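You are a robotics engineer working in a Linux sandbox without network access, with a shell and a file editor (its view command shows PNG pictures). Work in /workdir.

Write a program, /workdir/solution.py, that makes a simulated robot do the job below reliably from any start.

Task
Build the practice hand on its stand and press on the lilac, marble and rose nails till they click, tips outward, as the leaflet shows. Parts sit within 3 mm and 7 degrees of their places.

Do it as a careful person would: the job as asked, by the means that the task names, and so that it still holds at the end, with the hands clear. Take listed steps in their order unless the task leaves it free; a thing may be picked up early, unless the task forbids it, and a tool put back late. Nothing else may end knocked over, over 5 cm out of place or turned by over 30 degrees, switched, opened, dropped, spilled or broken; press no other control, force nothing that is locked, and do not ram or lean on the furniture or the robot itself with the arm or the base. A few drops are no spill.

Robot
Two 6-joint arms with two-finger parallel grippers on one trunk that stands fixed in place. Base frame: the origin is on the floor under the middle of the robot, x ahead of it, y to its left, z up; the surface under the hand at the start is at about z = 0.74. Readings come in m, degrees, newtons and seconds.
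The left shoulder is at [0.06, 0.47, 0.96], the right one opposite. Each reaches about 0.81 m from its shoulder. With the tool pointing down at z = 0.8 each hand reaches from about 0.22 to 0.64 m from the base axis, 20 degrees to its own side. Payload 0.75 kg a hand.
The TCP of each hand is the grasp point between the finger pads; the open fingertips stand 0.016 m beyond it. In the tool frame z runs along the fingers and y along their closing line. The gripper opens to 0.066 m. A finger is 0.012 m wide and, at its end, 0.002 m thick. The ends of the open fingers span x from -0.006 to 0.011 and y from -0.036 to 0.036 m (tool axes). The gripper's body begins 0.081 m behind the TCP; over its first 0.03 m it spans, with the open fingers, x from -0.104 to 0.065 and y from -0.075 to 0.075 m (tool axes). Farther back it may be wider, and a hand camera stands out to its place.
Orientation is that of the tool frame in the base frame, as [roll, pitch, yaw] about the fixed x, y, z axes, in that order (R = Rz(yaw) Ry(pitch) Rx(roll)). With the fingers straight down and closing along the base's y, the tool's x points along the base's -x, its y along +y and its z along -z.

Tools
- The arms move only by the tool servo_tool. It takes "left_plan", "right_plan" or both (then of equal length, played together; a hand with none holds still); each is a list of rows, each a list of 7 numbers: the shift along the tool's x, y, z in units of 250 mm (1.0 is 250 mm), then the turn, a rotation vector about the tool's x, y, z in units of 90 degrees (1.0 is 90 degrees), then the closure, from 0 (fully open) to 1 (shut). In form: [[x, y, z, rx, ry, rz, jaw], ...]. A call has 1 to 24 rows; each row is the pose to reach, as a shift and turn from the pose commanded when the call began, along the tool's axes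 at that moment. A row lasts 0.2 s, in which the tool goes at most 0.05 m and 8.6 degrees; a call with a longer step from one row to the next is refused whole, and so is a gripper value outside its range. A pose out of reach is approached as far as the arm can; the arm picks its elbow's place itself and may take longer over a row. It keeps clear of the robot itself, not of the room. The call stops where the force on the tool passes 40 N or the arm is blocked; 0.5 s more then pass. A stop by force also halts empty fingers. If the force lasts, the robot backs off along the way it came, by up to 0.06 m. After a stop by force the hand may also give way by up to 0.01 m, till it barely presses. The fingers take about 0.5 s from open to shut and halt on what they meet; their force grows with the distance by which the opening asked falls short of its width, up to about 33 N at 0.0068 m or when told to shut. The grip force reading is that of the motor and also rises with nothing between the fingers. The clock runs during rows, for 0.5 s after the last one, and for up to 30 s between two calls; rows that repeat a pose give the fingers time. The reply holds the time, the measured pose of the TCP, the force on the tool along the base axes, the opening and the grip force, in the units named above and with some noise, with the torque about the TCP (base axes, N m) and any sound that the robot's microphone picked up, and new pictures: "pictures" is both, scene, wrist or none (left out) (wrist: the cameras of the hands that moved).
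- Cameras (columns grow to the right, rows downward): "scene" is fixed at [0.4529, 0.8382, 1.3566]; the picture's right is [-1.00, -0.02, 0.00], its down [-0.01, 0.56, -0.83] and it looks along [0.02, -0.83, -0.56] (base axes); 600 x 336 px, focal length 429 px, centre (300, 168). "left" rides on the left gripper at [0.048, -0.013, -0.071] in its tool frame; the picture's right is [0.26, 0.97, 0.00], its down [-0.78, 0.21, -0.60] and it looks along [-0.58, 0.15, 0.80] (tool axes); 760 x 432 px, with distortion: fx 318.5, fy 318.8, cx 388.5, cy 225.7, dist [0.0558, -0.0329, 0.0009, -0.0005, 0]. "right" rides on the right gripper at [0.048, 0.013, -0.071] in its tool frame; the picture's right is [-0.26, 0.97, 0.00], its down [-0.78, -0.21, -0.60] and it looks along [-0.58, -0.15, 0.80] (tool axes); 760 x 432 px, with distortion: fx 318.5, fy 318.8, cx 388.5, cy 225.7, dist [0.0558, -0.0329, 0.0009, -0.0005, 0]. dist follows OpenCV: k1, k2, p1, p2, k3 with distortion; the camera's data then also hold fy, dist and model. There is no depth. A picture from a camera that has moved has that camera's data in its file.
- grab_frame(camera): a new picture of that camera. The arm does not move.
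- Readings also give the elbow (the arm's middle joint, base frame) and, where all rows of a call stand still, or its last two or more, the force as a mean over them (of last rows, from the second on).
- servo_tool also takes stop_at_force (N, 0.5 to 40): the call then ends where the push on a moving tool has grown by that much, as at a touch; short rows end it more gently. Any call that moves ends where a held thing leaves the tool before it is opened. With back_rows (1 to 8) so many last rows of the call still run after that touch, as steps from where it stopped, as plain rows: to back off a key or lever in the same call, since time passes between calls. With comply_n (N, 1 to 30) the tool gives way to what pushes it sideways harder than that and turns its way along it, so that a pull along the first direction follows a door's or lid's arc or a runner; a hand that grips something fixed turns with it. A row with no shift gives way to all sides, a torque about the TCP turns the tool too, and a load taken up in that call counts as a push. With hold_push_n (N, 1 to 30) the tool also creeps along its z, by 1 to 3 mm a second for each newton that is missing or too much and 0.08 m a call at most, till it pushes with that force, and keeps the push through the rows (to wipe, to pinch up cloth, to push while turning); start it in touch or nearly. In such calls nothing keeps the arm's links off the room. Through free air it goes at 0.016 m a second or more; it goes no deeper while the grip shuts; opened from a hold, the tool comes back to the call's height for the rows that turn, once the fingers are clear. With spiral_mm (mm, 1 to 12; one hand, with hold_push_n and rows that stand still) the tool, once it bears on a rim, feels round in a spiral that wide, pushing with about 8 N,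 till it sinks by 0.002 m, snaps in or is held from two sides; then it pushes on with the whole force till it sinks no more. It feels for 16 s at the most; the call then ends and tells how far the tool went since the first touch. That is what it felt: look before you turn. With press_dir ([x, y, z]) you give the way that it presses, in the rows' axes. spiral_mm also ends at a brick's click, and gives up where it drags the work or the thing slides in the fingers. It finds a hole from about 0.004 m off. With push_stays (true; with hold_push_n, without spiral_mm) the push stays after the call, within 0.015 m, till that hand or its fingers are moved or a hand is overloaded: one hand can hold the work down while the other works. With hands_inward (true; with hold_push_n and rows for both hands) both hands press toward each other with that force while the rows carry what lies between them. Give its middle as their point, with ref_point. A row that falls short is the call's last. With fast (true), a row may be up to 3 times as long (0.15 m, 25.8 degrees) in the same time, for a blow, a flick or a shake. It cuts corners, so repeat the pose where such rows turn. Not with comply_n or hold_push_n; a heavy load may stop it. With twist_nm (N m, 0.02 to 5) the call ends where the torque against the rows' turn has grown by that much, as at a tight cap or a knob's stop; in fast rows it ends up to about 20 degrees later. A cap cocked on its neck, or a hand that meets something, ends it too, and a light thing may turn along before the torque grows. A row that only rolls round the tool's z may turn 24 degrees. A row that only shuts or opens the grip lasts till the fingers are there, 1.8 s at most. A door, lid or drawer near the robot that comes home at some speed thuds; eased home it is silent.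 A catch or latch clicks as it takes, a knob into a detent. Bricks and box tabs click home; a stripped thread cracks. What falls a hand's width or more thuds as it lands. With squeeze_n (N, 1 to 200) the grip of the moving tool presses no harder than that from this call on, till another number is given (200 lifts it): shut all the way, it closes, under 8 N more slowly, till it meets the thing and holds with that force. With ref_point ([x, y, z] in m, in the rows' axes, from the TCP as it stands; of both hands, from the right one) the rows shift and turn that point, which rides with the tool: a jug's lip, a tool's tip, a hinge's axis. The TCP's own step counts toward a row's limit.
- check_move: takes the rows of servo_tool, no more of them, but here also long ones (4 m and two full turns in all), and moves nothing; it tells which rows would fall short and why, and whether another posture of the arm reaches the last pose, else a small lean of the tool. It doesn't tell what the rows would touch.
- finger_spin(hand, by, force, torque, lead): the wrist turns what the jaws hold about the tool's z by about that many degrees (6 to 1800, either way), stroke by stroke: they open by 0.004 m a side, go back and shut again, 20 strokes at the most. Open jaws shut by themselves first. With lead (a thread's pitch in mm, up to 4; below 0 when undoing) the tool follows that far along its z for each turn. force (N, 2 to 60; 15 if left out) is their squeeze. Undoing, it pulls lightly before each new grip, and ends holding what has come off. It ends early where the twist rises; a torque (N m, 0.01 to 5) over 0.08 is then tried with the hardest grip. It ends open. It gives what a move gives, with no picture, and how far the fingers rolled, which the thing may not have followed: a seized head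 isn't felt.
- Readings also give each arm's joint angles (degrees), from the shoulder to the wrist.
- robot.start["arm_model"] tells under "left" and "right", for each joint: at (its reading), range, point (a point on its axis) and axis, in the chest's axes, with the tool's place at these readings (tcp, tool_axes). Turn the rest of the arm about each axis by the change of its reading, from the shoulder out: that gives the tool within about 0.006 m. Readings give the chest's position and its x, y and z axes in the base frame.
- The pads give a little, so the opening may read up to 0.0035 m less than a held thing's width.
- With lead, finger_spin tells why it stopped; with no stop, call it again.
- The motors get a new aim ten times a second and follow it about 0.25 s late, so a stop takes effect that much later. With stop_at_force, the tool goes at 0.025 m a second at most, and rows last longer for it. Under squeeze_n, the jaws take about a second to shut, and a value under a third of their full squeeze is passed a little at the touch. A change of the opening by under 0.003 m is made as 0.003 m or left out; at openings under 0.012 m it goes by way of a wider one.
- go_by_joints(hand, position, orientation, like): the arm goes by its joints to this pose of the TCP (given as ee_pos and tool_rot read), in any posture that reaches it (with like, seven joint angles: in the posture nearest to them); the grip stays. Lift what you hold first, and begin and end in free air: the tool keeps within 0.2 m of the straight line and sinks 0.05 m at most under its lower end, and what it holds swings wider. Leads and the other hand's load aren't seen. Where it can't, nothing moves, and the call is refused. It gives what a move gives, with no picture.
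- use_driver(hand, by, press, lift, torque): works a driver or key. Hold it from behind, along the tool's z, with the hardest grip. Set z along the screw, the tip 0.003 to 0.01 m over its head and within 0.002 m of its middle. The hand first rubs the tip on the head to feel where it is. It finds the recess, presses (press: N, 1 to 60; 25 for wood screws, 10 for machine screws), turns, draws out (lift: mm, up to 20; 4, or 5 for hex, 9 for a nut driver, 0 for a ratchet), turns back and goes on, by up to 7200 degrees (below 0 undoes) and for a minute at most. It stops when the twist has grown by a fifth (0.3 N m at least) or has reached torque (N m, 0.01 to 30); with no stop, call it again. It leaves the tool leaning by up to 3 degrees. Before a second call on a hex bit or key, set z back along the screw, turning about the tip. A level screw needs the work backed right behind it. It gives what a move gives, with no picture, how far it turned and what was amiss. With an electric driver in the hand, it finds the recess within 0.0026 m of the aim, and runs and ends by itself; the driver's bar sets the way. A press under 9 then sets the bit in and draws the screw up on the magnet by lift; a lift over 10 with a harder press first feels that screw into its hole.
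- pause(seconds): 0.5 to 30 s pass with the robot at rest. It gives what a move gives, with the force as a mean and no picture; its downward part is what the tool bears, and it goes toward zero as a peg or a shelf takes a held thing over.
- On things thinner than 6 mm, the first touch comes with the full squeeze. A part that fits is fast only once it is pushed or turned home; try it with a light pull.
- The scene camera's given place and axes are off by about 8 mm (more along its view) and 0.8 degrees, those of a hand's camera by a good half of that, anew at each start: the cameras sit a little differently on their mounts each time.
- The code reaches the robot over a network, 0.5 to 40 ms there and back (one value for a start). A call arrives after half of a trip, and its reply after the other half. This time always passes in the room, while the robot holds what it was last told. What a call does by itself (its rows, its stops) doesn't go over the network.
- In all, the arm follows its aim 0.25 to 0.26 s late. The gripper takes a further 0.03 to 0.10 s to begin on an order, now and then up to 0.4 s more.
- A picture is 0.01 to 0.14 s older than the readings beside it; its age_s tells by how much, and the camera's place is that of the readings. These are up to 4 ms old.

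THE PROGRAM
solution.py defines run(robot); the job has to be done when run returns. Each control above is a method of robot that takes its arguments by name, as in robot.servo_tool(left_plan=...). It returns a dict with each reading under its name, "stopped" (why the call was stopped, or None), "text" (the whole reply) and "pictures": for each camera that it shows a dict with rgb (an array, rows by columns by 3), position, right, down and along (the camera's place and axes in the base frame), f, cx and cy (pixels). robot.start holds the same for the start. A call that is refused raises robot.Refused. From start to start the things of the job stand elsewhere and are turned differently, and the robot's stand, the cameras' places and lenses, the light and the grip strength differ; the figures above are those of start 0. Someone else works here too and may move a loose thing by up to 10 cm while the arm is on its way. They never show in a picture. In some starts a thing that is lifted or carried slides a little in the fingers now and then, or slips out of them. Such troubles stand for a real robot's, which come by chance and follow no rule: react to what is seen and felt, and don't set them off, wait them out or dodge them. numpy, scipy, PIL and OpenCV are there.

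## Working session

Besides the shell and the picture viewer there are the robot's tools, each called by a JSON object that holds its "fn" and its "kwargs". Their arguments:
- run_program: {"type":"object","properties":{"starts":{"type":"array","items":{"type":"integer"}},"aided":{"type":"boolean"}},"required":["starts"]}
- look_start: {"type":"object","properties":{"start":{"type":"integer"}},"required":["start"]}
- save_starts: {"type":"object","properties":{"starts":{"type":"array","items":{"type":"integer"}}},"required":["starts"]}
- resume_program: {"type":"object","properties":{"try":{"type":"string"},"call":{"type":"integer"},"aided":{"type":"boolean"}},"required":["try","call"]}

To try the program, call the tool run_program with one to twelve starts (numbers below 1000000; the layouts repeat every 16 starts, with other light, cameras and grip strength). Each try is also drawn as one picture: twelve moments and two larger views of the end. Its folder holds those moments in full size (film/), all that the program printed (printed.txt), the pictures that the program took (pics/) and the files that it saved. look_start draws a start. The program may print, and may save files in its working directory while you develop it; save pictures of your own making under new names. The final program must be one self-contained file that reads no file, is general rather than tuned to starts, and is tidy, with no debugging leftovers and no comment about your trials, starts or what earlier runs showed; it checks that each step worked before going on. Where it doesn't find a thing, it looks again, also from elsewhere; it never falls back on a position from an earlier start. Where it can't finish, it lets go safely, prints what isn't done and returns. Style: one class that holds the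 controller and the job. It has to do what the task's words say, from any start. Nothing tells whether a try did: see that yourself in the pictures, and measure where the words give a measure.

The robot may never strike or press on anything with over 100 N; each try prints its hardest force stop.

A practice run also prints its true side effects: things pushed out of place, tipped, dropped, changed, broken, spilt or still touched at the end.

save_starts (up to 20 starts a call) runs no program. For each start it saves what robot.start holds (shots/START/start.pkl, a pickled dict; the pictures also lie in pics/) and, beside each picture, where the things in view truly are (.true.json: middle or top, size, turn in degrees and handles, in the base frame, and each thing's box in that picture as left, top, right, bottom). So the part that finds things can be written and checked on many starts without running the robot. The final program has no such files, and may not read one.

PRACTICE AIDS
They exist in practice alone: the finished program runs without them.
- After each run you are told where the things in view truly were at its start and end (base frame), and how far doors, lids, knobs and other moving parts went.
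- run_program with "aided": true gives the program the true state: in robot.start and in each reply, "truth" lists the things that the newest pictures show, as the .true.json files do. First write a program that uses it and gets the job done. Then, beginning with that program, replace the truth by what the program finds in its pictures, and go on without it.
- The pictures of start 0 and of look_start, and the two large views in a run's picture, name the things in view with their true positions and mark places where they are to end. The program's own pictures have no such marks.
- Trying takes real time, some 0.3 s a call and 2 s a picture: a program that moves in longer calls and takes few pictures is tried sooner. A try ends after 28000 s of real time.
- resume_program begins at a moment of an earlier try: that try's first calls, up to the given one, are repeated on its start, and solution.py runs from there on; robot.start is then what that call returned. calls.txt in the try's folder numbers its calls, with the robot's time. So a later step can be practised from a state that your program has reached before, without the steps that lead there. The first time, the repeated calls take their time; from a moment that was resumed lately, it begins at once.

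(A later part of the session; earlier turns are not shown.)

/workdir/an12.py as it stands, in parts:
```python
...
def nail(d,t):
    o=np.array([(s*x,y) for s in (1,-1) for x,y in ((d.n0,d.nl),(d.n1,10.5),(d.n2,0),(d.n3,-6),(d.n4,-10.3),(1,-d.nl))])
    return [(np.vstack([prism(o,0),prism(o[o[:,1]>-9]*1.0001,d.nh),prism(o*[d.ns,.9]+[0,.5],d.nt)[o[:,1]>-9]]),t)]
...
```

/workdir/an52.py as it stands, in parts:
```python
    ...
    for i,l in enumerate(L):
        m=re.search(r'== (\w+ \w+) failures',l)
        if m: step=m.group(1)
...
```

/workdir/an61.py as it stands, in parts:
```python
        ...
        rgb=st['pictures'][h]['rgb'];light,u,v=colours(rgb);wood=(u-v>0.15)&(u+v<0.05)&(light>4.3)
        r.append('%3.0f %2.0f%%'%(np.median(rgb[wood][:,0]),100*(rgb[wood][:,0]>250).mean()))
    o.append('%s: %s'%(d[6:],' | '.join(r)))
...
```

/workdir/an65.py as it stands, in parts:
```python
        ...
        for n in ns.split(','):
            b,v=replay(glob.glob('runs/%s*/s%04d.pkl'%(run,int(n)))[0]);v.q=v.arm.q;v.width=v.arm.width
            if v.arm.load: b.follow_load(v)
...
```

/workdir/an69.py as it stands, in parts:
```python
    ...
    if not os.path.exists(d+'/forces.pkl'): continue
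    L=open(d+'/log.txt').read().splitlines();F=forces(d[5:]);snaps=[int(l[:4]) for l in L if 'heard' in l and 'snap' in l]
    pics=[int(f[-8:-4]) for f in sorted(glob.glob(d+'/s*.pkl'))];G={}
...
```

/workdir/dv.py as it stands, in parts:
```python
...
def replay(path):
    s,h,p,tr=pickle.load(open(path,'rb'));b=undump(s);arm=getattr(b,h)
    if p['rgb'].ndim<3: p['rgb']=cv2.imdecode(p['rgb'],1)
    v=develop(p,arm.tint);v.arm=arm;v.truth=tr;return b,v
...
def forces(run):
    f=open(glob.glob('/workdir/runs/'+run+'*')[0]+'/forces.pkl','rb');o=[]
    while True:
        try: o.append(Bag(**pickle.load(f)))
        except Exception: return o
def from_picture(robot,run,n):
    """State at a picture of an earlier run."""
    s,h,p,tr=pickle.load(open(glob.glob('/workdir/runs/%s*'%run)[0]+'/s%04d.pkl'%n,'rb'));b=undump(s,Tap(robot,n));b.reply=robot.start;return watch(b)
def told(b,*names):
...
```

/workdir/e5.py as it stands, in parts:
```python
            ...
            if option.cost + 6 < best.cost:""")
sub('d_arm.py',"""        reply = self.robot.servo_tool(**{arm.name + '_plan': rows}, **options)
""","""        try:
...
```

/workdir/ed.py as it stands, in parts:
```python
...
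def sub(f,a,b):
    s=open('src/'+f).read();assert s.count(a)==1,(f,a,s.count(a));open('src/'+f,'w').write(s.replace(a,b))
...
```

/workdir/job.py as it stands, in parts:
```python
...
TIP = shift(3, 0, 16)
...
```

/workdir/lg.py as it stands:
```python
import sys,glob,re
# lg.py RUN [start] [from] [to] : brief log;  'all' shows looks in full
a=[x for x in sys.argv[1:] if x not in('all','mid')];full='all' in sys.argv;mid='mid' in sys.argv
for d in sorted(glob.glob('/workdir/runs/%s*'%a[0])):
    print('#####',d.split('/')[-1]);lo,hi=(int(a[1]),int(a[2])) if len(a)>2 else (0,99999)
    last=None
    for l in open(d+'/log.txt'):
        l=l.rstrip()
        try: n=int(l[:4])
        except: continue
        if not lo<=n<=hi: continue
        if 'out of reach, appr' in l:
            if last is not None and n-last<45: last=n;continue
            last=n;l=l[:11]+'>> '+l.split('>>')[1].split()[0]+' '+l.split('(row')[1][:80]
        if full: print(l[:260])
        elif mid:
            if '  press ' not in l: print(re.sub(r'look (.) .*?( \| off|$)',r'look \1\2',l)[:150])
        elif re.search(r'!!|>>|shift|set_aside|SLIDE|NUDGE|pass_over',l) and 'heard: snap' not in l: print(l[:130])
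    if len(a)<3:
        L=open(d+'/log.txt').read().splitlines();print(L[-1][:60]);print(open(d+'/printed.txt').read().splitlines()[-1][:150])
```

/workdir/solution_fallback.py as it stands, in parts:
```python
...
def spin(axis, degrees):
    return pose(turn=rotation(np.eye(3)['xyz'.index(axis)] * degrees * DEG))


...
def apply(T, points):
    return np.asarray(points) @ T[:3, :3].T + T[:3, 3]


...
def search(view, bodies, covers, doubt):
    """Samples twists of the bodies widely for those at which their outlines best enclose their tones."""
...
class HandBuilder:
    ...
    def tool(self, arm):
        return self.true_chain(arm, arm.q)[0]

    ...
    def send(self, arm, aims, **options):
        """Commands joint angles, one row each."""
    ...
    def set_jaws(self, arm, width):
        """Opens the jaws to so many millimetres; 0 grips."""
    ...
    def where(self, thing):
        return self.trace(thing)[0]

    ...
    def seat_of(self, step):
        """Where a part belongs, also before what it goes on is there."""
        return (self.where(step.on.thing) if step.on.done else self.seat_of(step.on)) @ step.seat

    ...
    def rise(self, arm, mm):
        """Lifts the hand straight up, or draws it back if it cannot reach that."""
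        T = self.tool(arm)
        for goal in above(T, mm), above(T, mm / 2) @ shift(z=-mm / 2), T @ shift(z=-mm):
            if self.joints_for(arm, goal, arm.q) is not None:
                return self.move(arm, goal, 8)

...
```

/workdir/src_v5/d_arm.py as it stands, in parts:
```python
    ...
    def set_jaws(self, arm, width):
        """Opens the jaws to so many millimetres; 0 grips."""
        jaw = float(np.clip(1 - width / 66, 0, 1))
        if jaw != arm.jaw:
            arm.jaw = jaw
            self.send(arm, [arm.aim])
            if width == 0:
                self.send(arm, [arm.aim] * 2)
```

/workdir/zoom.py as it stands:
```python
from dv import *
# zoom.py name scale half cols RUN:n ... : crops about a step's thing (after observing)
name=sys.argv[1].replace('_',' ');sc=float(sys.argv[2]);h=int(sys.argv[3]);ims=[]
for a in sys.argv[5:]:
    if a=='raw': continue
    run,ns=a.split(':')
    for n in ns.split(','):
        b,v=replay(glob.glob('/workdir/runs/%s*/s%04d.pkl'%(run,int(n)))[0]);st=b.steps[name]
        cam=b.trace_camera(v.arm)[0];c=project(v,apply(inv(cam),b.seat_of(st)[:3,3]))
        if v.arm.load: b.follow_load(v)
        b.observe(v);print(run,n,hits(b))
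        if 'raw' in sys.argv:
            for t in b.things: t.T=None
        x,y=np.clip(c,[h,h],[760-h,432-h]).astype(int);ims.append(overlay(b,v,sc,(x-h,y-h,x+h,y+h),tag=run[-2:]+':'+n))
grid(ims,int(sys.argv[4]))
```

```bash
cd /workdir && cat > an71.py <<'E'
from dv import *
# every release of a nail: truth just before, truth after
def rel(tr,b,st,nail):
    F=b.where(st.on.thing);fc=apply(F,st.on.kind.body.centre)
    f=min([t for t in tr if 'finger' in t['name'] and 'board' not in t['name'] or 'thumb' in t['name']],key=lambda t:norm(fc-t['centre']))
    c=[t for t in tr if t['name']==nail.kind.name]
    if not c: return None
    n=min(c,key=lambda t:norm(b.seat_of(st)[:3,3]-t['centre']))
    R=spin('z',f['yaw'])[:3,:3];d=R.T@(np.array(n['centre'])-f['centre'])+st.on.kind.body.centre-nail.kind.body.centre-st.seat[:3,3]
    return np.r_[d*1e3,(n['yaw']-f['yaw']+180)%360-180,n['tilt']]
f=lambda a:' '.join('%4.1f'%x for x in a[:3])+' %3.0f %2.0f'%tuple(a[3:5]) if a is not None else '-'
for d in sorted(glob.glob('runs/'+sys.argv[1]+'*')):
    L=open(d+'/log.txt').read().splitlines();step=None
    for i,l in enumerate(L):
        m=re.search(r'== (\w+ \w+) failures',l)
        if m: step=m.group(1)
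        if l.endswith('let_go') and step and 'nail' in step:
            prev=next(x for x in L[i::-1] if ' look ' in x);nxt=next((x for x in L[i:] if ' look ' in x),None)
            b,v=replay(d+'/s%04d.pkl'%int(prev[:4]));st=b.steps[step];nail=v.arm.load
            if nail is None or 'off [' not in prev: continue
            t0=rel(v.truth,b,st,nail);G=inv(b.where(nail))@b.tool(v.arm)@TIP
            b2,v2=replay(d+'/s%04d.pkl'%int(nxt[:4]));t1=rel(v2.truth,b2,b2.steps[step],nail)
            e0=np.array(prev.split('off [')[1][:-1].split(),float)
            e1=np.array(nxt.split('off [')[1][:-1].split(),float) if 'off [' in nxt else np.zeros(6)
            print(d[-2:],l[:4],step[:6].ljust(6),v.arm.name[0],'tip %4.1f %4.1f'%tuple(G[1:3,3]*1e3),'w%.1f'%v.arm.width,'|est',f(e0[[0,1,2,5,3]]),'|true',f(t0),'|after',f(t1),'|est',f(e1[[0,1,2,5,3]]))
E
python3 an71.py 053
```

```text
64  367 middle r tip  4.0  1.1 w12.7 |est  0.3  0.2  4.5  -0  0 |true  0.2 -0.1  3.9  -1  0 |after  0.1 -1.1  1.9   0  0 |est  0.6 -0.0  1.5  -0  0
64  422 ring n r tip  5.0  1.9 w12.5 |est -0.2 -0.5  3.3   0 -0 |true  0.4 -0.3  2.9   1  0 |after  0.5 -1.3  1.9   2  0 |est -0.0 -0.3  1.6   2  0
64  480 index  r tip  4.5  1.2 w12.7 |est  0.1 -0.7  3.7   0 -0 |true  1.6 -0.8  2.9   0  0 |after  1.6 -0.8  1.9   0  0 |est  0.2 -0.3  1.6  -1 -0
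64  564 little l tip  2.9  2.4 w12.3 |est  0.2 -0.1  3.5  -0  1 |true  0.8 -1.2  2.9  -1  3 |after  0.8 -1.2  1.9  -2  0 |est  0.5  0.4  1.5  -1  0
64  625 thumb  r tip  3.7  1.3 w12.5 |est  0.3 -0.0  3.7  -1  0 |true  1.0 -1.0  3.9  -1  1 |after -0.4 -1.5  1.9  -8  0 |est -0.2 -0.0  1.5  -5  0
64  698 thumb  r tip -30.9 -2.1 w16.3 |est  0.6 -0.3 -1.2   1  1 |true - |after - |est  0.6 -0.5 -0.8   0  2
65  399 middle r tip  2.9  1.1 w12.5 |est -0.1 -0.3  3.3  -0  0 |true -0.0 -0.4  2.9   1  1 |after -0.1 -1.4  1.9   1  0 |est  0.0 -0.2  1.6   0 -0
65  479 ring n l tip  2.0  2.2 w12.5 |est  0.3 -0.2  5.2   0  1 |true  0.5 -0.7  4.9   2  4 |after  0.5 -0.7  1.9   3  0 |est  0.0 -0.4  1.5   3  0
65  544 index  r tip  4.6  0.8 w12.5 |est  0.6  0.7  4.9   0 -0 |true  0.6  0.6  3.9   0  1 |after  0.9  1.5  1.9   0  0 |est  0.8  1.3  1.6   0  0
65  632 little l tip  3.1  2.5 w12.2 |est -0.5  0.2  4.5   0  0 |true -1.0 -0.9  3.9  -1  1 |after -1.5 -0.8  1.9 -17  0 |est -0.9  0.1  1.5  -0 -0
65  689 thumb  r tip  3.2  1.0 w12.5 |est  0.3  0.5  4.0  -0  1 |true  0.7 -0.3  3.9   0  2 |after - |est  0.3  0.5  1.5  -0 -0
65  813 thumb  r tip  1.2  3.4 w11.8 |est  0.2  0.5  4.0  -0  1 |true  0.1  0.5  3.9   0  2 |after -0.0 -0.9  1.9   0  0 |est  0.1  0.1  1.5   0  0
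66  406 middle r tip  3.9  2.7 w12.4 |est -0.1 -0.9  3.3  -0  1 |true  0.2 -0.5  2.9   0  2 |after  0.1 -1.5  1.9   1  0 |est  0.0 -0.9  1.5   2 -0
66  486 ring n l tip  2.3  2.5 w12.1 |est  0.1 -0.4  2.6   1  1 |true -0.5 -0.9  1.9   1  3 |after -0.3 -1.9  1.9   0  0 |est -0.1 -0.5  1.5  -0 -0
66  549 index  r tip  4.4  2.3 w12.4 |est -0.1 -0.5  2.9  -0 -0 |true  0.0 -1.3  1.9   1  0 |after  0.0 -1.3  1.9   1  0 |est  0.0 -0.1  1.5   1  0
66  628 little l tip  3.3  2.3 w12.4 |est  0.5  0.6  4.6  -0  1 |true  1.0  0.8  3.9  -2  3 |after -0.5  0.4  1.9  -3  7 |est  0.6  3.4  1.8  -1  1
66  661 little l tip  4.7  2.5 w12.4 |est  0.1 -0.7  3.7  -0  1 |true  0.7 -0.9  3.9   1  1 |after -0.1 -1.8  1.9  -1  0 |est  0.5 -0.9  1.5  -0 -0
66  744 thumb  r tip  3.7  1.6 w12.4 |est  0.1  0.2  4.4   0  1 |true -0.2  0.6  3.9   1  1 |after -0.1 -0.1  1.9   0  0 |est  0.1  0.7  1.5   1  0
67  362 middle r tip  4.1  2.2 w12.4 |est  0.0  0.1  5.1  -0 -1 |true -0.7  0.1  4.9   1  1 |after -0.3 -1.9  1.9   2  0 |est -0.3 -0.1  1.5   2 -0
67  450 ring n l tip  1.2  2.6 w11.9 |est -0.0 -0.1  5.1   0  0 |true  0.6 -0.4  4.9   1  2 |after 45.2 -5.5 -0.1  17  0 |est -0.0 -0.1  1.5   0  0
68  412 middle r tip  3.8  1.9 w12.5 |est -0.1 -0.1  4.6  -1 -0 |true -0.6 -0.1  3.9   1  4 |after  0.2 -1.3  1.9   1  0 |est  0.1 -0.6  1.5   1 -0
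68  500 ring n l tip  2.9  3.3 w12.5 |est  0.1 -0.6  5.4  -0  0 |true -0.7 -3.4  6.9   1  6 |after -0.8 -1.4  1.9   0  0 |est  0.2 -0.9  1.5   0 -0
68  558 index  r tip  3.8  1.9 w12.5 |est  0.1  0.1  4.7  -0  0 |true  0.2  0.9  3.9  -1  2 |after -0.3  2.2  1.9  -1  7 |est  0.5  1.5  1.7  -1  1
68  642 little l tip  4.0  3.8 w12.5 |est  0.1 -0.6  3.7  -1 -0 |true  0.4 -2.7  4.9  -1  4 |after  0.4 -2.7  1.9  -2  0 |est  0.5 -1.6  1.4  -1  0
68  747 thumb  r tip  3.8  1.2 w12.7 |est  0.2 -0.2  4.6  -0  1 |true  0.4 -1.0  3.9  -1  2 |after -0.4 -1.5  1.9  -1  0 |est  0.1 -0.5  1.5   0  0
69  363 middle r tip  4.0  1.6 w12.7 |est -0.6 -0.6  4.1  -0 -0 |true  0.1  0.1  2.9   0  0 |after  0.1 -1.1  1.9   0  0 |est  0.5 -0.5  1.6   0  0
69  458 ring n r tip  4.0  2.1 w12.7 |est -0.2  0.1  3.7   0 -2 |true -0.7 -0.3  3.9   1  2 |after -0.3 -0.3  1.9   6  0 |est -1.6  0.8  1.6   3  0
69  516 index  r tip  4.2  1.3 w12.7 |est -0.2 -0.1  5.0   0 -0 |true  0.1 -0.9  4.9   0  1 |after  0.1 -0.9  1.9   0  0 |est -0.5 -0.2  1.5  -0 -0
69  599 little l tip  2.2  2.6 w12.2 |est  0.0  0.2  4.0  -0 -0 |true -0.4 -0.5  3.9  -1  2 |after  0.9 -0.0  1.9  52  0 |est  0.0  0.2  1.5  -0  0
70  374 middle r tip  3.9  1.3 w12.4 |est -0.5  0.6  4.0  -0  1 |true -0.2  1.4  2.9   0  2 |after -0.2  1.4  1.9   0  0 |est -0.5  1.4  1.6  -0  0
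70  435 ring n r tip  4.3  1.7 w12.4 |est  0.5  0.6  4.5  -0  1 |true  0.1  1.5  3.9   0  1 |after  0.1  1.5  1.9   0  0 |est  0.5  1.4  1.6  -0  0
70  514 index  r tip  3.8  1.2 w12.4 |est -0.3 -0.7  4.3   0  1 |true -0.1 -0.5  1.9   1  3 |after  0.4 -1.8  1.9   2  0 |est  0.0 -1.0  1.5   2  0
70  601 little l tip  1.6  2.6 w12.4 |est  0.3 -0.5  5.2  -0  1 |true  0.7 -3.0  5.9   2  7 |after -0.3 -2.1  1.9   1  0 |est  0.1 -1.9  1.4   1  0
70  668 thumb  r tip  3.1  1.0 w12.7 |est  0.3 -0.9  4.1   0  1 |true -0.3 -1.1  3.9   1  1 |after -0.3 -1.1  1.9   1  0 |est  0.2 -0.4  1.6   2 -0
73  343 middle r tip  4.4  1.3 w12.6 |est -0.1 -0.5  3.7  -0  0 |true -0.4 -0.1  2.9  -1  1 |after  0.2 -1.4  1.9   0  0 |est  0.2 -0.5  1.5  -1  0
73  402 ring n r tip  3.5  1.7 w12.3 |est -0.1 -0.7  3.0   0 -0 |true -0.1 -0.3  1.9   0  1 |after -0.2 -1.3  1.9   0  0 |est -0.0 -0.5  1.6   0  0
73  467 index  r tip  3.2  1.4 w12.6 |est -0.0 -0.5  3.7  -1  0 |true  0.7 -0.1  2.9   0  3 |after  1.1 -1.5  1.9   0  0 |est  0.1 -0.6  1.5  -0 -0
73  558 little l tip  2.1  2.5 w12.0 |est -0.1 -0.2  3.8   0 -0 |true  0.0 -1.0  3.9   2  2 |after  0.2 -2.0  1.9   2  0 |est -0.0 -0.4  1.5   2 -0
73  784 thumb  r tip  2.7  0.6 w12.5 |est  0.2 -0.4  3.4   0  0 |true  0.5 -0.0  1.9   1  3 |after -0.5 -1.4  1.9   1  0 |est  0.3 -0.3  1.5   2 -0
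74  334 middle r tip  3.4  2.1 w12.6 |est -0.0 -0.2  3.5  -0  2 |true  0.2 -1.6  2.9  -1  2 |after  0.2 -1.6  1.9   0  0 |est  0.3 -0.3  1.5   0 -0
74  420 ring n l tip  0.9  2.3 w11.9 |est  0.2 -0.7  4.2   0 -1 |true -0.7 -0.6  3.9   0  0 |after -0.7 -0.6  1.9 -11  0 |est -0.3 -0.5  1.6  -8 -0
74  469 ring n l tip  4.1  2.6 w11.6 |est  0.1  0.3  3.9  -1  1 |true -0.6  1.9  2.9   1  5 |after -0.6  1.9  1.9   1  7 |est -0.3  2.4  1.8   2  1
74  509 ring n l tip  5.2  2.2 w12.6 |est -0.4 -0.3  5.1  -1  2 |true -0.5 -0.9  3.9  -2  5 |after -0.5 -0.9  1.9  -1  0 |est -0.3 -0.4  1.5  -1  0
74  574 index  r tip  4.1  1.1 w12.6 |est -0.3 -0.6  4.5   0  1 |true -0.4 -0.4  3.9   0  1 |after  0.5 -0.7  1.9   2  0 |est  0.0 -0.5  1.6   2  0
74  666 little l tip  2.6  1.7 w11.9 |est -0.1 -0.1  4.1  -1  1 |true  0.5  2.1  2.9   0  5 |after  0.5  2.1  1.9   0  7 |est -0.4  2.3  1.7  -1  1
74  691 little l tip  5.0  2.7 w11.9 |est -0.1 -0.8  5.3  -0  0 |true  0.0 -1.1  3.9  -1  4 |after  0.0 -1.1  1.9  -1  0 |est -0.2 -0.4  1.5  -4 -0
74  752 thumb  r tip  3.8  0.8 w12.6 |est -0.3 -0.2  4.4  -0  1 |true -1.2 -0.9  3.9  -1  2 |after  0.8 -1.0  1.9   1  0 |est  0.1  0.1  1.5   1 -0
75  366 middle r tip  3.4  2.1 w12.3 |est -0.2  0.1  4.4  -1  0 |true -1.0 -0.5  3.9  -1  1 |after -0.9 -1.5  1.9  -1  0 |est  0.1  0.1  1.5  -1  0
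75  448 ring n l tip  2.2  2.2 w12.3 |est  0.1 -0.8  3.3   1  0 |true -0.0 -1.1  2.9   3  2 |after -0.0 -1.1  1.9   3  0 |est  0.0 -0.6  1.6   3  0
75  507 index  r tip  3.3  1.4 w12.6 |est  0.1 -0.2  3.9   0 -0 |true -0.8 -0.6  3.9   0  2 |after -0.9 -1.6  1.9   0  0 |est  0.1 -0.3  1.5   0  0
75  605 little l tip  0.3  2.6 w11.9 |est  0.2 -0.6  4.1   1 -2 |true  0.7 -0.6  3.9   0  4 |after  0.7 -0.6  1.9   3  0 |est -0.2 -0.5  1.5   4  0
75  668 thumb  r tip  3.5  1.2 w12.6 |est  0.5  0.0  4.8  -0  1 |true  0.7 -0.1  4.9   0  2 |after  0.8 -1.5  1.9   0  0 |est  0.5 -0.1  1.5   0 -0
77  359 middle r tip  4.2  1.4 w12.6 |est -0.5 -0.3  4.0  -1  2 |true -0.8 -0.2  3.9  -1  3 |after  0.2 -1.2  1.9  -1  0 |est  0.2 -0.3  1.5  -1 -0
77  443 ring n l tip  2.6  2.6 w12.4 |est -0.3 -0.3  5.1   0  0 |true  0.2 -0.3  4.9   0  3 |after -0.7 -0.5  1.9  -1  0 |est -0.8 -0.1  1.6  -0  0
77  504 index  r tip  3.6  1.3 w12.6 |est -0.1 -0.1  4.1  -0  0 |true -0.2 -1.5  3.9   0  2 |after -0.2 -1.5  1.9   0  0 |est -0.2  0.1  1.5   0  0
77  589 little l tip  2.5  2.4 w12.4 |est  0.0  0.0  4.2  -0 -0 |true -0.3 -0.8  3.9  -2  3 |after -1.2 -1.3  1.9  -2  0 |est -0.6 -0.2  1.5  -1 -0
77  664 thumb  r tip  4.5  1.3 w12.7 |est  0.1 -0.1  4.3   0  0 |true -0.7 -0.1  4.9   0  1 |after -0.7 -1.5  1.9   0  0 |est -0.0 -1.3  1.4   1  0
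77  722 thumb  r tip -31.4 -1.3 w16.4 |est -0.6 -0.7 -0.7   0 -1 |true - |after - |est -0.3 -0.8 -1.3   0 -1
```

```bash
cd /workdir && cat > an72.py <<'E'
from dv import *
for a in sys.argv[1:]:
    run,n=a.split(':');n=int(n);F=[f for f in forces(run) if n-1<=f.n<=n+4]
    b,v=replay(glob.glob('runs/%s*/s%04d.pkl'%(run,n))[0]);T0=b.where(v.arm.load)
    t0=F[1].tool
    print(a)
    for f in F: print('  ',f.n,f.arm[0],f.who[-3:],'w%.1f'%f.w,'d',(T0[:3,:3].T@(f.tool@TIP-t0@TIP)[:3,3])*1e3,'F',np.array(f.f))
E
python3 an72.py 053_start69:599 053_start67:450 053_start65:632 053_start65:689 053_start74:420 053_start64:625 053_start75:448; sed -n 595,604p runs/053_start69/calls.txt | cut -c1-200
```

```text
053_start69:599
   598 l ['align', 'settle', 'drive'] w12.2 d [0.1 0.  0. ] F [ 0.2 -1.4 -1.1]
   599 l ['watch', 'look', 'snap'] w12.2 d [0. 0. 0.] F [ 1.2 -1.6 -0.8]
   600 l ['lay_on', 'let_go', 'set_jaws'] w28.1 d [ 0.1 -0.3  0.1] F [ 2.1 -2.4 -1.7]
   601 l ['rise', 'move', 'drive'] w28.1 d [-0.5 -0.7 15.5] F [ 2.5 -2.9 -0.1]
   602 l ['lay_on', 'let_go', 'set_jaws'] w65.9 d [-0.2 -1.  15.4] F [-0.1 -0.4 -1.8]
   603 l ['install', 'look', 'snap'] w65.9 d [-0.2 -0.9 15.4] F [-0.7  0.  -1.3]
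053_start67:450
   449 l ['align', 'settle', 'drive'] w11.9 d [-0.1 -0.  -0. ] F [0.4 0.3 1. ]
   450 l ['watch', 'look', 'snap'] w11.9 d [0. 0. 0.] F [ 0.2 -0.2 -0.2]
   451 l ['lay_on', 'let_go', 'set_jaws'] w27.8 d [0.2 0.1 0.2] F [-0.7 -0.2 -0.2]
   452 l ['rise', 'move', 'drive'] w27.8 d [ 0.4 -0.1 12.8] F [ 2.3 -4.4 -1.5]
   453 l ['lay_on', 'let_go', 'set_jaws'] w65.9 d [ 0.3 -0.1 12.8] F [ 0.1 -1.  -2.2]
   454 l ['install', 'look', 'snap'] w65.9 d [ 0.4 -0.2 12.9] F [ 1.2 -1.2 -2.2]
053_start65:632
   631 l ['align', 'settle', 'drive'] w12.2 d [0.1 0.  0. ] F [ 2.8 -3.3 -0.2]
   632 l ['watch', 'look', 'snap'] w12.2 d [0. 0. 0.] F [ 2.  -2.9 -0.6]
   633 l ['lay_on', 'let_go', 'set_jaws'] w28.3 d [-0.5  0.1 -0.1] F [ 2.8 -1.3  0.3]
   634 l ['rise', 'move', 'drive'] w28.3 d [-0.3  0.2 13.1] F [ 3.5 -5.3 -0.5]
   635 l ['lay_on', 'let_go', 'set_jaws'] w66.0 d [ 0.5 -0.7 12.7] F [-0.1 -0.7 -1.3]
   636 l ['install', 'look', 'snap'] w66.0 d [ 0.5 -0.7 12.7] F [ 0.8 -1.4 -1.3]
053_start65:689
   688 r ['align', 'settle', 'drive'] w12.5 d [0.1 0.1 0.1] F [4.5 5.4 0.5]
   689 r ['watch', 'look', 'snap'] w12.5 d [0. 0. 0.] F [ 5.3  4.6 -0.2]
   690 r ['lay_on', 'let_go', 'set_jaws'] w28.6 d [-0.1 -1.  -0.2] F [-3.  -2.1 -1. ]
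   691 r ['rise', 'move', 'drive'] w28.6 d [-0.2 -0.7 13.9] F [ 0.1  1.3 -1.5]
   692 r ['lay_on', 'let_go', 'set_jaws'] w65.5 d [-0.3 -0.8 13.9] F [3.5 4.3 0.5]
   693 r ['install', 'look', 'snap'] w65.5 d [-0.3 -0.8 13.9] F [ 4.7  4.6 -1.7]
053_start74:420
   419 l ['align', 'settle', 'drive'] w11.9 d [0. 0. 0.] F [-0.9 -0.4 -1.5]
   420 l ['watch', 'look', 'snap'] w11.9 d [0. 0. 0.] F [-0.8 -0.5 -0.9]
   421 l ['lay_on', 'let_go', 'set_jaws'] w27.9 d [-0.3 -0.   0.3] F [-2.2  3.4 -1.4]
   422 l ['rise', 'move', 'drive'] w27.9 d [ 0.9  0.9 16.1] F [ 1.7 -3.3 -1. ]
   423 l ['lay_on', 'let_go', 'set_jaws'] w66.0 d [ 0.8  1.  16.3] F [ 0.7 -1.1 -2. ]
   424 l ['install', 'look', 'snap'] w66.0 d [ 0.8  1.  16.4] F [ 1.  -2.1 -0.8]
053_start64:625
   624 r ['align', 'settle', 'drive'] w12.5 d [-0.1 -0.1 -0.2] F [ 0.   0.3 -0.2]
   625 r ['watch', 'look', 'snap'] w12.5 d [0. 0. 0.] F [-0.2 -0.6 -0.9]
   626 r ['lay_on', 'let_go', 'set_jaws'] w28.5 d [-0.3  0.4  0.4] F [-0.9 -1.4 -1.4]
   627 r ['rise', 'move', 'drive'] w28.5 d [ 0.7  2.9 18.3] F [ 3.5  3.9 -0.7]
   628 r ['lay_on', 'let_go', 'set_jaws'] w65.5 d [ 0.5  2.1 18.1] F [-0.1  0.6 -0.5]
   629 r ['install', 'look', 'snap'] w65.5 d [ 0.6  2.3 18.1] F [ 0.4  1.3 -0.4]
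053_start75:448
   447 l ['align', 'settle', 'drive'] w12.3 d [0. 0. 0.] F [ 1.  -1.8 -1.6]
   448 l ['watch', 'look', 'snap'] w12.3 d [0. 0. 0.] F [ 1.3 -0.9 -1.4]
   449 l ['lay_on', 'let_go', 'set_jaws'] w28.3 d [-0.9  0.8  0.5] F [ 0.9 -1.9 -1.1]
   450 l ['rise', 'move', 'drive'] w28.3 d [-0.4  0.  16.4] F [-0.1  0.3 -0.7]
   451 l ['lay_on', 'let_go', 'set_jaws'] w66.1 d [-0.2  0.1 16.5] F [-1.2  2.1 -1.4]
   452 l ['install', 'look', 'snap'] w66.1 d [-0.2  0.3 16.7] F [-1.4  2.9 -1.4]
595 1270.5 s servo_tool
596 1272.8 s servo_tool
597 1273.5 s servo_tool
598 1275.5 s servo_tool
599 1276.3 s servo_tool
600 1277.6 s servo_tool
601 1279.3 s servo_tool
602 1280.2 s servo_tool
603 1281.0 s servo_tool
604 1285.3 s servo_tool
```

```bash
cd /workdir && grep -n "def nail_shape" -A22 src/b1_shapes.py; grep -n "def finger_shape" -A22 src/b1_shapes.py; grep -n "def jaw_shape" -A22 src/b1_shapes.py
```

```text
86:def nail_shape(tone):
87-    """A nail with its tip at -y."""
88-    sections = (13.45, 3.9, 3.8), (12, 6.4, 4.5), (10, 7.25, 4.9), (1, 7.3, 5.3), (-6, 6.2, 4.5), (-10, 4.4, 3.6), (-13.45, 1.05, 1.8)
89-    arch = (1, 0), (0.98, 0.3), (0.85, 0.68), (0.45, 0.97)
90-    return shape(([(side * across * width, y, up * top) for y, width, top in sections for across, up in arch for side in (1, -1)], tone))
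91-
92-
93-def jaw_shape(side, tone, margin):
94-    """A jaw with its inner face at y = 0."""
95-    blade = np.array([(8, 0, 16), (-1.9, 0, 16), (8, 1.75, 16), (-1.9, 1.75, 16),
96-                      (19, 5.6, -42), (19.7, 26.8, -42), (-22.6, 5.6, -42), (-22.6, 13, -42)])
97-    blade += margin * np.array([(1, -1, 1), (-1, -1, 1), (1, 1, 1), (-1, 1, 1), (1, -1, 0), (1, 1, 0), (-1, -1, 0), (-1, 1, 0)])
98-    root = [(15.5 + 13 * np.cos(a * DEG), y, 13 * np.sin(a * DEG) - 51.3) for a in range(-40, 101, 20) for y in (4.5, 33)]
99-    root += [(-22, 4.5, -40), (-33, 5, -68), (-33, 33, -68)]
100-    return shape((blade * (1, side, 1), tone), (np.array(root) * (1, side, 1), HIDDEN))
101-
102-
103-JAWS = {side: jaw_shape(side, DARK, 0) for side in (1, -1)}
104-JAW_COVERS = {side: jaw_shape(side, HIDDEN, 0.6) for side in (1, -1)}
105-
106-
107-def cast(body, origin, rays):
108-    """Depth (in ray lengths) and tone of the first solid that each ray meets."""
76:def finger_shape(length, half_width, half_height):
77-    """A finger along -y from the shoulder of its peg, nail bed up."""
78-    widths = *(half_width + np.array([0.5, 0, 0.5, -0.2])), 7.55
79-    tops = *(half_height + np.array([0.2, -0.4, 0.37])), 7.9, 7.0
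80-    body = [ring(y, width, 0.15 - half_height, top) for y, width, top in zip(np.linspace(0, 19.8 - length, 5), widths, tops)]
81-    bed = [ring(y - length, *section) for y, *section in ((21, 7.2, -7.8, 3.5), (9, 6.9, -7.1, 3.55), (3.5, 5.7, -4.4, 3.7), (0, 1.8, 1.1, 3.4))]
82-    return shape(*[(np.vstack(rings), SKIN) for rings in (body[:2], body[1:4], body[3:], bed)],
83-                 (peg(0, 0, 4.6, 4.6, 0, 17.5, 1.9, 2.9)[:, [0, 2, 1]], PALE))
84-
85-
86-def nail_shape(tone):
87-    """A nail with its tip at -y."""
88-    sections = (13.45, 3.9, 3.8), (12, 6.4, 4.5), (10, 7.25, 4.9), (1, 7.3, 5.3), (-6, 6.2, 4.5), (-10, 4.4, 3.6), (-13.45, 1.05, 1.8)
89-    arch = (1, 0), (0.98, 0.3), (0.85, 0.68), (0.45, 0.97)
90-    return shape(([(side * across * width, y, up * top) for y, width, top in sections for across, up in arch for side in (1, -1)], tone))
91-
92-
93-def jaw_shape(side, tone, margin):
94-    """A jaw with its inner face at y = 0."""
95-    blade = np.array([(8, 0, 16), (-1.9, 0, 16), (8, 1.75, 16), (-1.9, 1.75, 16),
96-                      (19, 5.6, -42), (19.7, 26.8, -42), (-22.6, 5.6, -42), (-22.6, 13, -42)])
97-    blade += margin * np.array([(1, -1, 1), (-1, -1, 1), (1, 1, 1), (-1, 1, 1), (1, -1, 0), (1, 1, 0), (-1, -1, 0), (-1, 1, 0)])
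98-    root = [(15.5 + 13 * np.cos(a * DEG), y, 13 * np.sin(a * DEG) - 51.3) for a in range(-40, 101, 20) for y in (4.5, 33)]
93:def jaw_shape(side, tone, margin):
94-    """A jaw with its inner face at y = 0."""
95-    blade = np.array([(8, 0, 16), (-1.9, 0, 16), (8, 1.75, 16), (-1.9, 1.75, 16),
96-                      (19, 5.6, -42), (19.7, 26.8, -42), (-22.6, 5.6, -42), (-22.6, 13, -42)])
97-    blade += margin * np.array([(1, -1, 1), (-1, -1, 1), (1, 1, 1), (-1, 1, 1), (1, -1, 0), (1, 1, 0), (-1, -1, 0), (-1, 1, 0)])
98-    root = [(15.5 + 13 * np.cos(a * DEG), y, 13 * np.sin(a * DEG) - 51.3) for a in range(-40, 101, 20) for y in (4.5, 33)]
99-    root += [(-22, 4.5, -40), (-33, 5, -68), (-33, 33, -68)]
100-    return shape((blade * (1, side, 1), tone), (np.array(root) * (1, side, 1), HIDDEN))
101-
102-
103-JAWS = {side: jaw_shape(side, DARK, 0) for side in (1, -1)}
104-JAW_COVERS = {side: jaw_shape(side, HIDDEN, 0.6) for side in (1, -1)}
105-
106-
107-def cast(body, origin, rays):
108-    """Depth (in ray lengths) and tone of the first solid that each ray meets."""
109-    depth, tone = np.full(len(rays), np.inf), np.full(len(rays), -1)
110-    near = np.flatnonzero(norm(np.cross(rays, body.centre - origin), axis=1) < body.radius * norm(rays, axis=1))
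111-    if len(near):
112-        slope = rays[near].astype(np.float32) @ body.planes[:, :3].T.astype(np.float32)
113-        slope[slope == 0] = 1e-12
114-        t = (-(body.planes[:, :3] @ origin + body.planes[:, 3])).astype(np.float32) / slope
115-        enter = np.maximum.reduceat(np.where(slope < 0, t, -np.inf), body.first, axis=1)
```

```bash
cd /workdir && cat > xrel.py <<'E'
from dv import *
AT={69:599,67:450,65:632,74:420,64:625}
def rel(tr,b,st,nail):
    F=b.where(st.on.thing);fc=apply(F,st.on.kind.body.centre)
    f=min([t for t in tr if 'finger' in t['name'] and 'board' not in t['name'] or 'thumb' in t['name']],key=lambda t:norm(fc-t['centre']))
    c=[t for t in tr if t['name']==nail.kind.name]
    if not c: return '-'
    n=min(c,key=lambda t:norm(b.seat_of(st)[:3,3]-t['centre']))
    R=spin('z',f['yaw'])[:3,:3];d=R.T@(np.array(n['centre'])-f['centre'])+st.on.kind.body.centre-nail.kind.body.centre-st.seat[:3,3]
    return '%.1f %.1f %.1f yaw %d tilt %d'%(*d*1e3,(n['yaw']-f['yaw']+180)%360-180,n['tilt'])
def setup(robot):
    s=int(os.getcwd().split('start')[1]);b=from_picture(robot,'053_start%d'%s,AT[s]);arm=next(a for a in b.arms if a.load);st=b.steps[b.now.name];nail=arm.load
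    def show(tag):
        r=b.robot.grab_frame(camera=arm.name);print(tag,'w%.1f'%arm.width,'F%.1f'%b.reply[arm.name+'_finger_force'],rel(r['truth'],b,st,nail))
    return b,arm,st,nail,show
E
cat > solution.py <<'E'
import sys; sys.path.insert(0,'/workdir')
from xrel import *
def run(robot):
    b,arm,st,nail,show=setup(robot)
    show('held');arm.load=None
    b.set_jaws(arm,15.5);show('15.5')
    b.set_jaws(arm,19);show('19')
    b.set_jaws(arm,28);show('28')
    b.rise(arm,15);show('up')
E
```

```text
(no output)
```

{"fn": "resume_program", "kwargs": {"try": "053_start69", "call": 599, "aided": true}}

```text
start 69: the program ran to its end; ended at 1281 s after 9 calls; force stops 0; side effects: none; picture: runs/054_start69/film.png
truly, at the start (base frame, m): hand stand middle [0.472, 0.053, 0.759], turned -84.0 degrees; purple cradle bar middle [0.317, 0.277, 0.756], turned -96.0 degrees; practice palm middle [0.453, 0.287, 0.758], turned 58.0 degrees; long practice finger middle [0.398, -0.089, 0.754], turned -88.0 degrees; practice thumb middle [0.532, -0.146, 0.749], turned 133.0 degrees; medium practice finger middle [0.437, -0.17, 0.754], turned -90.0 degrees; short practice finger middle [0.445, -0.21, 0.754], turned -90.0 degrees; medium practice finger middle [0.396, -0.266, 0.754], turned -113.0 degrees; marble nail middle [0.322, -0.09, 0.76], turned -90.0 degrees; lilac nail middle [0.322, -0.13, 0.76], turned -90.0 degrees; rose nail middle [0.322, -0.17, 0.76], turned -90.0 degrees; marble nail middle [0.322, -0.21, 0.76], turned -90.0 degrees; lilac nail middle [0.322, -0.25, 0.76], turned -90.0 degrees; finger board middle [0.395, -0.17, 0.749], turned -90.0 degrees; palm board middle [0.394, 0.268, 0.743], turned -96.0 degrees
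truly, at the end (base frame, m): hand stand middle [0.471, 0.055, 0.759], turned -85.0 degrees; purple cradle bar middle [0.404, 0.059, 0.76], turned -85.0 degrees; practice palm middle [0.498, 0.061, 0.776], turned -85.0 degrees; long practice finger middle [0.399, 0.044, 0.775], turned -78.0 degrees; practice thumb middle [0.473, 0.003, 0.775], turned -33.0 degrees; medium practice finger middle [0.402, 0.072, 0.775], turned -90.0 degrees; short practice finger middle [0.416, 0.098, 0.775], turned -104.0 degrees; medium practice finger middle [0.414, 0.019, 0.775], turned -66.0 degrees; marble nail middle [0.353, 0.034, 0.78], turned -78.0 degrees; lilac nail middle [0.375, 0.002, 0.78], turned -69.0 degrees; rose nail middle [0.321, -0.17, 0.76], turned -90.0 degrees; marble nail middle [0.36, 0.072, 0.78], turned -85.0 degrees; lilac nail middle [0.383, 0.106, 0.782], turned -86.0 degrees; palm board middle [0.394, 0.268, 0.743], turned -96.0 degrees; finger board middle [0.395, -0.17, 0.749], turned -90.0 degrees; leaflet middle [0.748, 0.085, 0.873], turned -105.0 degrees
held w12.2 F32.9 -0.4 -0.5 3.9 yaw -1 tilt 2
15.5 w15.1 F0.1 0.2 -1.2 1.9 yaw 18 tilt 0
19 w19.2 F0.1 0.2 -1.2 1.9 yaw 18 tilt 0
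28 w28.1 F0.0 0.2 -1.2 1.9 yaw 18 tilt 0
up w28.1 F0.0 0.2 -1.2 1.9 yaw 18 tilt 0
```

```bash
cd /workdir && cat > solution.py <<'E'
import sys; sys.path.insert(0,'/workdir')
from xrel import *
def run(robot):
    b,arm,st,nail,show=setup(robot)
    show('held');arm.load=None
    for f in (16,8,4,2,1):
        b.send(arm,[arm.aim]*3,squeeze_n=f);show('sq %d'%f)
    b.set_jaws(arm,15.5);show('15.5')
    b.set_jaws(arm,28);show('28')
E
```

```text
(no output)
```

{"fn": "resume_program", "kwargs": {"try": "053_start69", "call": 599, "aided": true}}

```text
start 69: the program ran to its end; ended at 1284 s after 15 calls; force stops 0; side effects: none; picture: runs/055_start69/film.png
truly, at the start (base frame, m): hand stand middle [0.472, 0.053, 0.759], turned -84.0 degrees; purple cradle bar middle [0.317, 0.277, 0.756], turned -96.0 degrees; practice palm middle [0.453, 0.287, 0.758], turned 58.0 degrees; long practice finger middle [0.398, -0.089, 0.754], turned -88.0 degrees; practice thumb middle [0.532, -0.146, 0.749], turned 133.0 degrees; medium practice finger middle [0.437, -0.17, 0.754], turned -90.0 degrees; short practice finger middle [0.445, -0.21, 0.754], turned -90.0 degrees; medium practice finger middle [0.396, -0.266, 0.754], turned -113.0 degrees; marble nail middle [0.322, -0.09, 0.76], turned -90.0 degrees; lilac nail middle [0.322, -0.13, 0.76], turned -90.0 degrees; rose nail middle [0.322, -0.17, 0.76], turned -90.0 degrees; marble nail middle [0.322, -0.21, 0.76], turned -90.0 degrees; lilac nail middle [0.322, -0.25, 0.76], turned -90.0 degrees; finger board middle [0.395, -0.17, 0.749], turned -90.0 degrees; palm board middle [0.394, 0.268, 0.743], turned -96.0 degrees
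truly, at the end (base frame, m): hand stand middle [0.471, 0.055, 0.759], turned -85.0 degrees; purple cradle bar middle [0.404, 0.059, 0.76], turned -85.0 degrees; practice palm middle [0.498, 0.061, 0.776], turned -85.0 degrees; long practice finger middle [0.399, 0.044, 0.775], turned -78.0 degrees; practice thumb middle [0.473, 0.003, 0.775], turned -33.0 degrees; medium practice finger middle [0.402, 0.072, 0.775], turned -90.0 degrees; short practice finger middle [0.416, 0.098, 0.775], turned -105.0 degrees; medium practice finger middle [0.414, 0.019, 0.775], turned -66.0 degrees; marble nail middle [0.353, 0.034, 0.78], turned -78.0 degrees; lilac nail middle [0.375, 0.002, 0.78], turned -69.0 degrees; rose nail middle [0.321, -0.17, 0.76], turned -90.0 degrees; marble nail middle [0.36, 0.072, 0.78], turned -85.0 degrees; lilac nail middle [0.383, 0.107, 0.782], turned -106.0 degrees; palm board middle [0.394, 0.268, 0.743], turned -96.0 degrees; finger board middle [0.395, -0.17, 0.749], turned -90.0 degrees; leaflet middle [0.748, 0.085, 0.873], turned -105.0 degrees
held w12.2 F32.9 -0.4 -0.5 3.9 yaw -1 tilt 2
sq 16 w12.4 F18.0 -0.2 -1.5 3.9 yaw -1 tilt 3
sq 8 w12.7 F7.9 -0.2 -1.5 2.9 yaw -1 tilt 3
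sq 4 w13.0 F4.6 -0.7 -1.5 2.9 yaw -2 tilt 3
sq 2 w13.0 F4.3 -0.7 -1.5 2.9 yaw -2 tilt 3
sq 1 w13.0 F3.1 -0.2 -1.5 3.9 yaw -1 tilt 3
15.5 w15.9 F0.1 -0.2 -1.5 1.9 yaw -1 tilt 0
28 w28.1 F0.0 -0.2 -1.5 1.9 yaw -1 tilt 0
```

```bash
cd /workdir && cat > solution.py <<'E'
import sys; sys.path.insert(0,'/workdir')
from xrel import *
def run(robot):
    b,arm,st,nail,show=setup(robot)
    show('held');arm.load=None
    for f in (2,):
        b.send(arm,[arm.aim]*4,squeeze_n=f);show('sq %d'%f)
    b.set_jaws(arm,28);show('28')
    b.rise(arm,15);show('up')
    arm.jaw=1.0;b.send(arm,[arm.aim],squeeze_n=200);show('shut')
E
```

```text
(no output)
```

{"fn": "resume_program", "kwargs": {"try": "053_start69", "call": 599, "aided": true}}

```text
start 69: the program ran to its end; ended at 1282 s after 9 calls; force stops 0; side effects: none; picture: runs/056_start69/film.png
truly, at the start (base frame, m): hand stand middle [0.472, 0.053, 0.759], turned -84.0 degrees; purple cradle bar middle [0.317, 0.277, 0.756], turned -96.0 degrees; practice palm middle [0.453, 0.287, 0.758], turned 58.0 degrees; long practice finger middle [0.398, -0.089, 0.754], turned -88.0 degrees; practice thumb middle [0.532, -0.146, 0.749], turned 133.0 degrees; medium practice finger middle [0.437, -0.17, 0.754], turned -90.0 degrees; short practice finger middle [0.445, -0.21, 0.754], turned -90.0 degrees; medium practice finger middle [0.396, -0.266, 0.754], turned -113.0 degrees; marble nail middle [0.322, -0.09, 0.76], turned -90.0 degrees; lilac nail middle [0.322, -0.13, 0.76], turned -90.0 degrees; rose nail middle [0.322, -0.17, 0.76], turned -90.0 degrees; marble nail middle [0.322, -0.21, 0.76], turned -90.0 degrees; lilac nail middle [0.322, -0.25, 0.76], turned -90.0 degrees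; finger board middle [0.395, -0.17, 0.749], turned -90.0 degrees; palm board middle [0.394, 0.268, 0.743], turned -96.0 degrees
truly, at the end (base frame, m): hand stand middle [0.471, 0.055, 0.759], turned -85.0 degrees; purple cradle bar middle [0.404, 0.059, 0.76], turned -85.0 degrees; practice palm middle [0.498, 0.061, 0.776], turned -85.0 degrees; long practice finger middle [0.399, 0.044, 0.775], turned -78.0 degrees; practice thumb middle [0.473, 0.003, 0.775], turned -33.0 degrees; medium practice finger middle [0.402, 0.072, 0.775], turned -90.0 degrees; short practice finger middle [0.416, 0.098, 0.775], turned -104.0 degrees; medium practice finger middle [0.414, 0.019, 0.775], turned -66.0 degrees; marble nail middle [0.353, 0.034, 0.78], turned -78.0 degrees; lilac nail middle [0.375, 0.002, 0.78], turned -69.0 degrees; rose nail middle [0.321, -0.17, 0.76], turned -90.0 degrees; marble nail middle [0.36, 0.072, 0.78], turned -85.0 degrees; lilac nail middle [0.383, 0.107, 0.782], turned -106.0 degrees; palm board middle [0.394, 0.268, 0.743], turned -96.0 degrees; finger board middle [0.395, -0.17, 0.749], turned -90.0 degrees; leaflet middle [0.748, 0.085, 0.873], turned -105.0 degrees
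held w12.2 F32.9 -0.4 -0.5 3.9 yaw -1 tilt 2
sq 2 w13.0 F4.7 -0.2 -1.5 2.9 yaw -1 tilt 3
28 w27.8 F0.1 -0.7 -1.5 1.9 yaw -2 tilt 0
up w27.8 F0.0 -0.7 -1.5 1.9 yaw -2 tilt 0
shut w0.0 F25.6 -0.7 -1.5 1.9 yaw -2 tilt 0
```

```bash
cd /workdir && python3 - <<'E'
from ed import *
sub('d_arm.py','''            arm.jaw = jaw
            self.send(arm, [arm.aim])
            if width == 0:
                self.send(arm, [arm.aim] * 2)
''','''            arm.jaw = jaw
            self.send(arm, [arm.aim], squeeze_n=200)
            if width == 0:
                self.send(arm, [arm.aim] * 2)
''')
E
python3 zoom.py little_nail 4 45 4 053_start65:632,636 053_start69:603,605 ; python3 lg.py 053_start65 628 665 mid; python3 lg.py 053_start69 598 615 mid
```

```text
053_start65 632 stan:0.84/0.1 crad:0.71/0.3 palm:0.82/0.4 long:0.78/0.4 marb:0.79/0.5 medi:0.66/0.3 lila:0.77/0.6 medi:0.82/0.4 marb:0.81/0.6 shor:0.76/0.2 lila:0.71/0.3
053_start65 636 stan:0.86/0.4 crad:0.64/0.4 palm:0.84/0.6 long:0.82/0.4 marb:0.75/0.4 medi:0.76/0.2 lila:0.78/1.0 medi:0.82/0.6 marb:0.86/0.5 shor:0.30/0.5 lila:0.47/0.5
053_start69 603 stan:0.85/0.4 crad:0.69/0.4 palm:0.80/0.6 long:0.71/0.5 marb:0.63/0.4 medi:0.58/0.3 lila:0.83/1.0 medi:0.81/0.5 marb:0.81/0.7 shor:0.55/0.5 lila:0.27/0.5
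053_start69 605 stan:0.87/0.6 crad:0.58/0.5 palm:0.85/0.5 long:0.76/0.7 marb:0.88/1.0 medi:0.73/0.5 medi:0.73/0.7 marb:0.86/0.9 shor:0.65/0.5 lila:0.08/0.8 thum:0.78/0.6
##### 053_start65
 628 1433s   look l | off [ 1.9 -0.6 12.3  0.2 -0.1 -0.3]
 631 1439s   aligned  | off [ 0.1  0.3  4.6  0.2 -0.1  0.4]
 632 1441s   look l | off [-0.5  0.2  4.5  0.3 -0.   0. ]
 632 1441s let_go
 636 1448s   look l | off [-0.9  0.1  1.5 -0.   0.1 -0.1]
 636 1448s press_on
 636 1456s hold_palm
 639 1464s   look r | off [ -2.1  -0.1   1.6   0.    0.2 -14.1]
 651 1489s   look l | off [ -2.1   0.    1.6  -0.1   0.2 -14.8]
 661 1519s    >> heard: snap
##### 053_start69
 598 1615s   aligned  | off [ 0.  -0.   3.9 -0.2  0.4  0. ]
 599 1617s   look l | off [ 0.   0.2  4.  -0.   0.4 -0.1]
 599 1617s let_go
 603 1622s   look l | off [ 0.   0.2  1.5  0.  -0.  -0.1]
 603 1622s review
 605 1627s   look l | off [ 0.   0.2  1.5  0.  -0.  -0.1]
 605 1627s   !! in install the little nail does not sit in its place
 605 1627s recover
 605 1627s review
 607 1630s   look l | off [ 0.   0.2  1.5 -0.   0.  -0.1]
 607 1630s == little nail failures 1
 609 1635s   look l
 611 1641s   look l
 613 1647s   look l
 615 1652s   look l
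```

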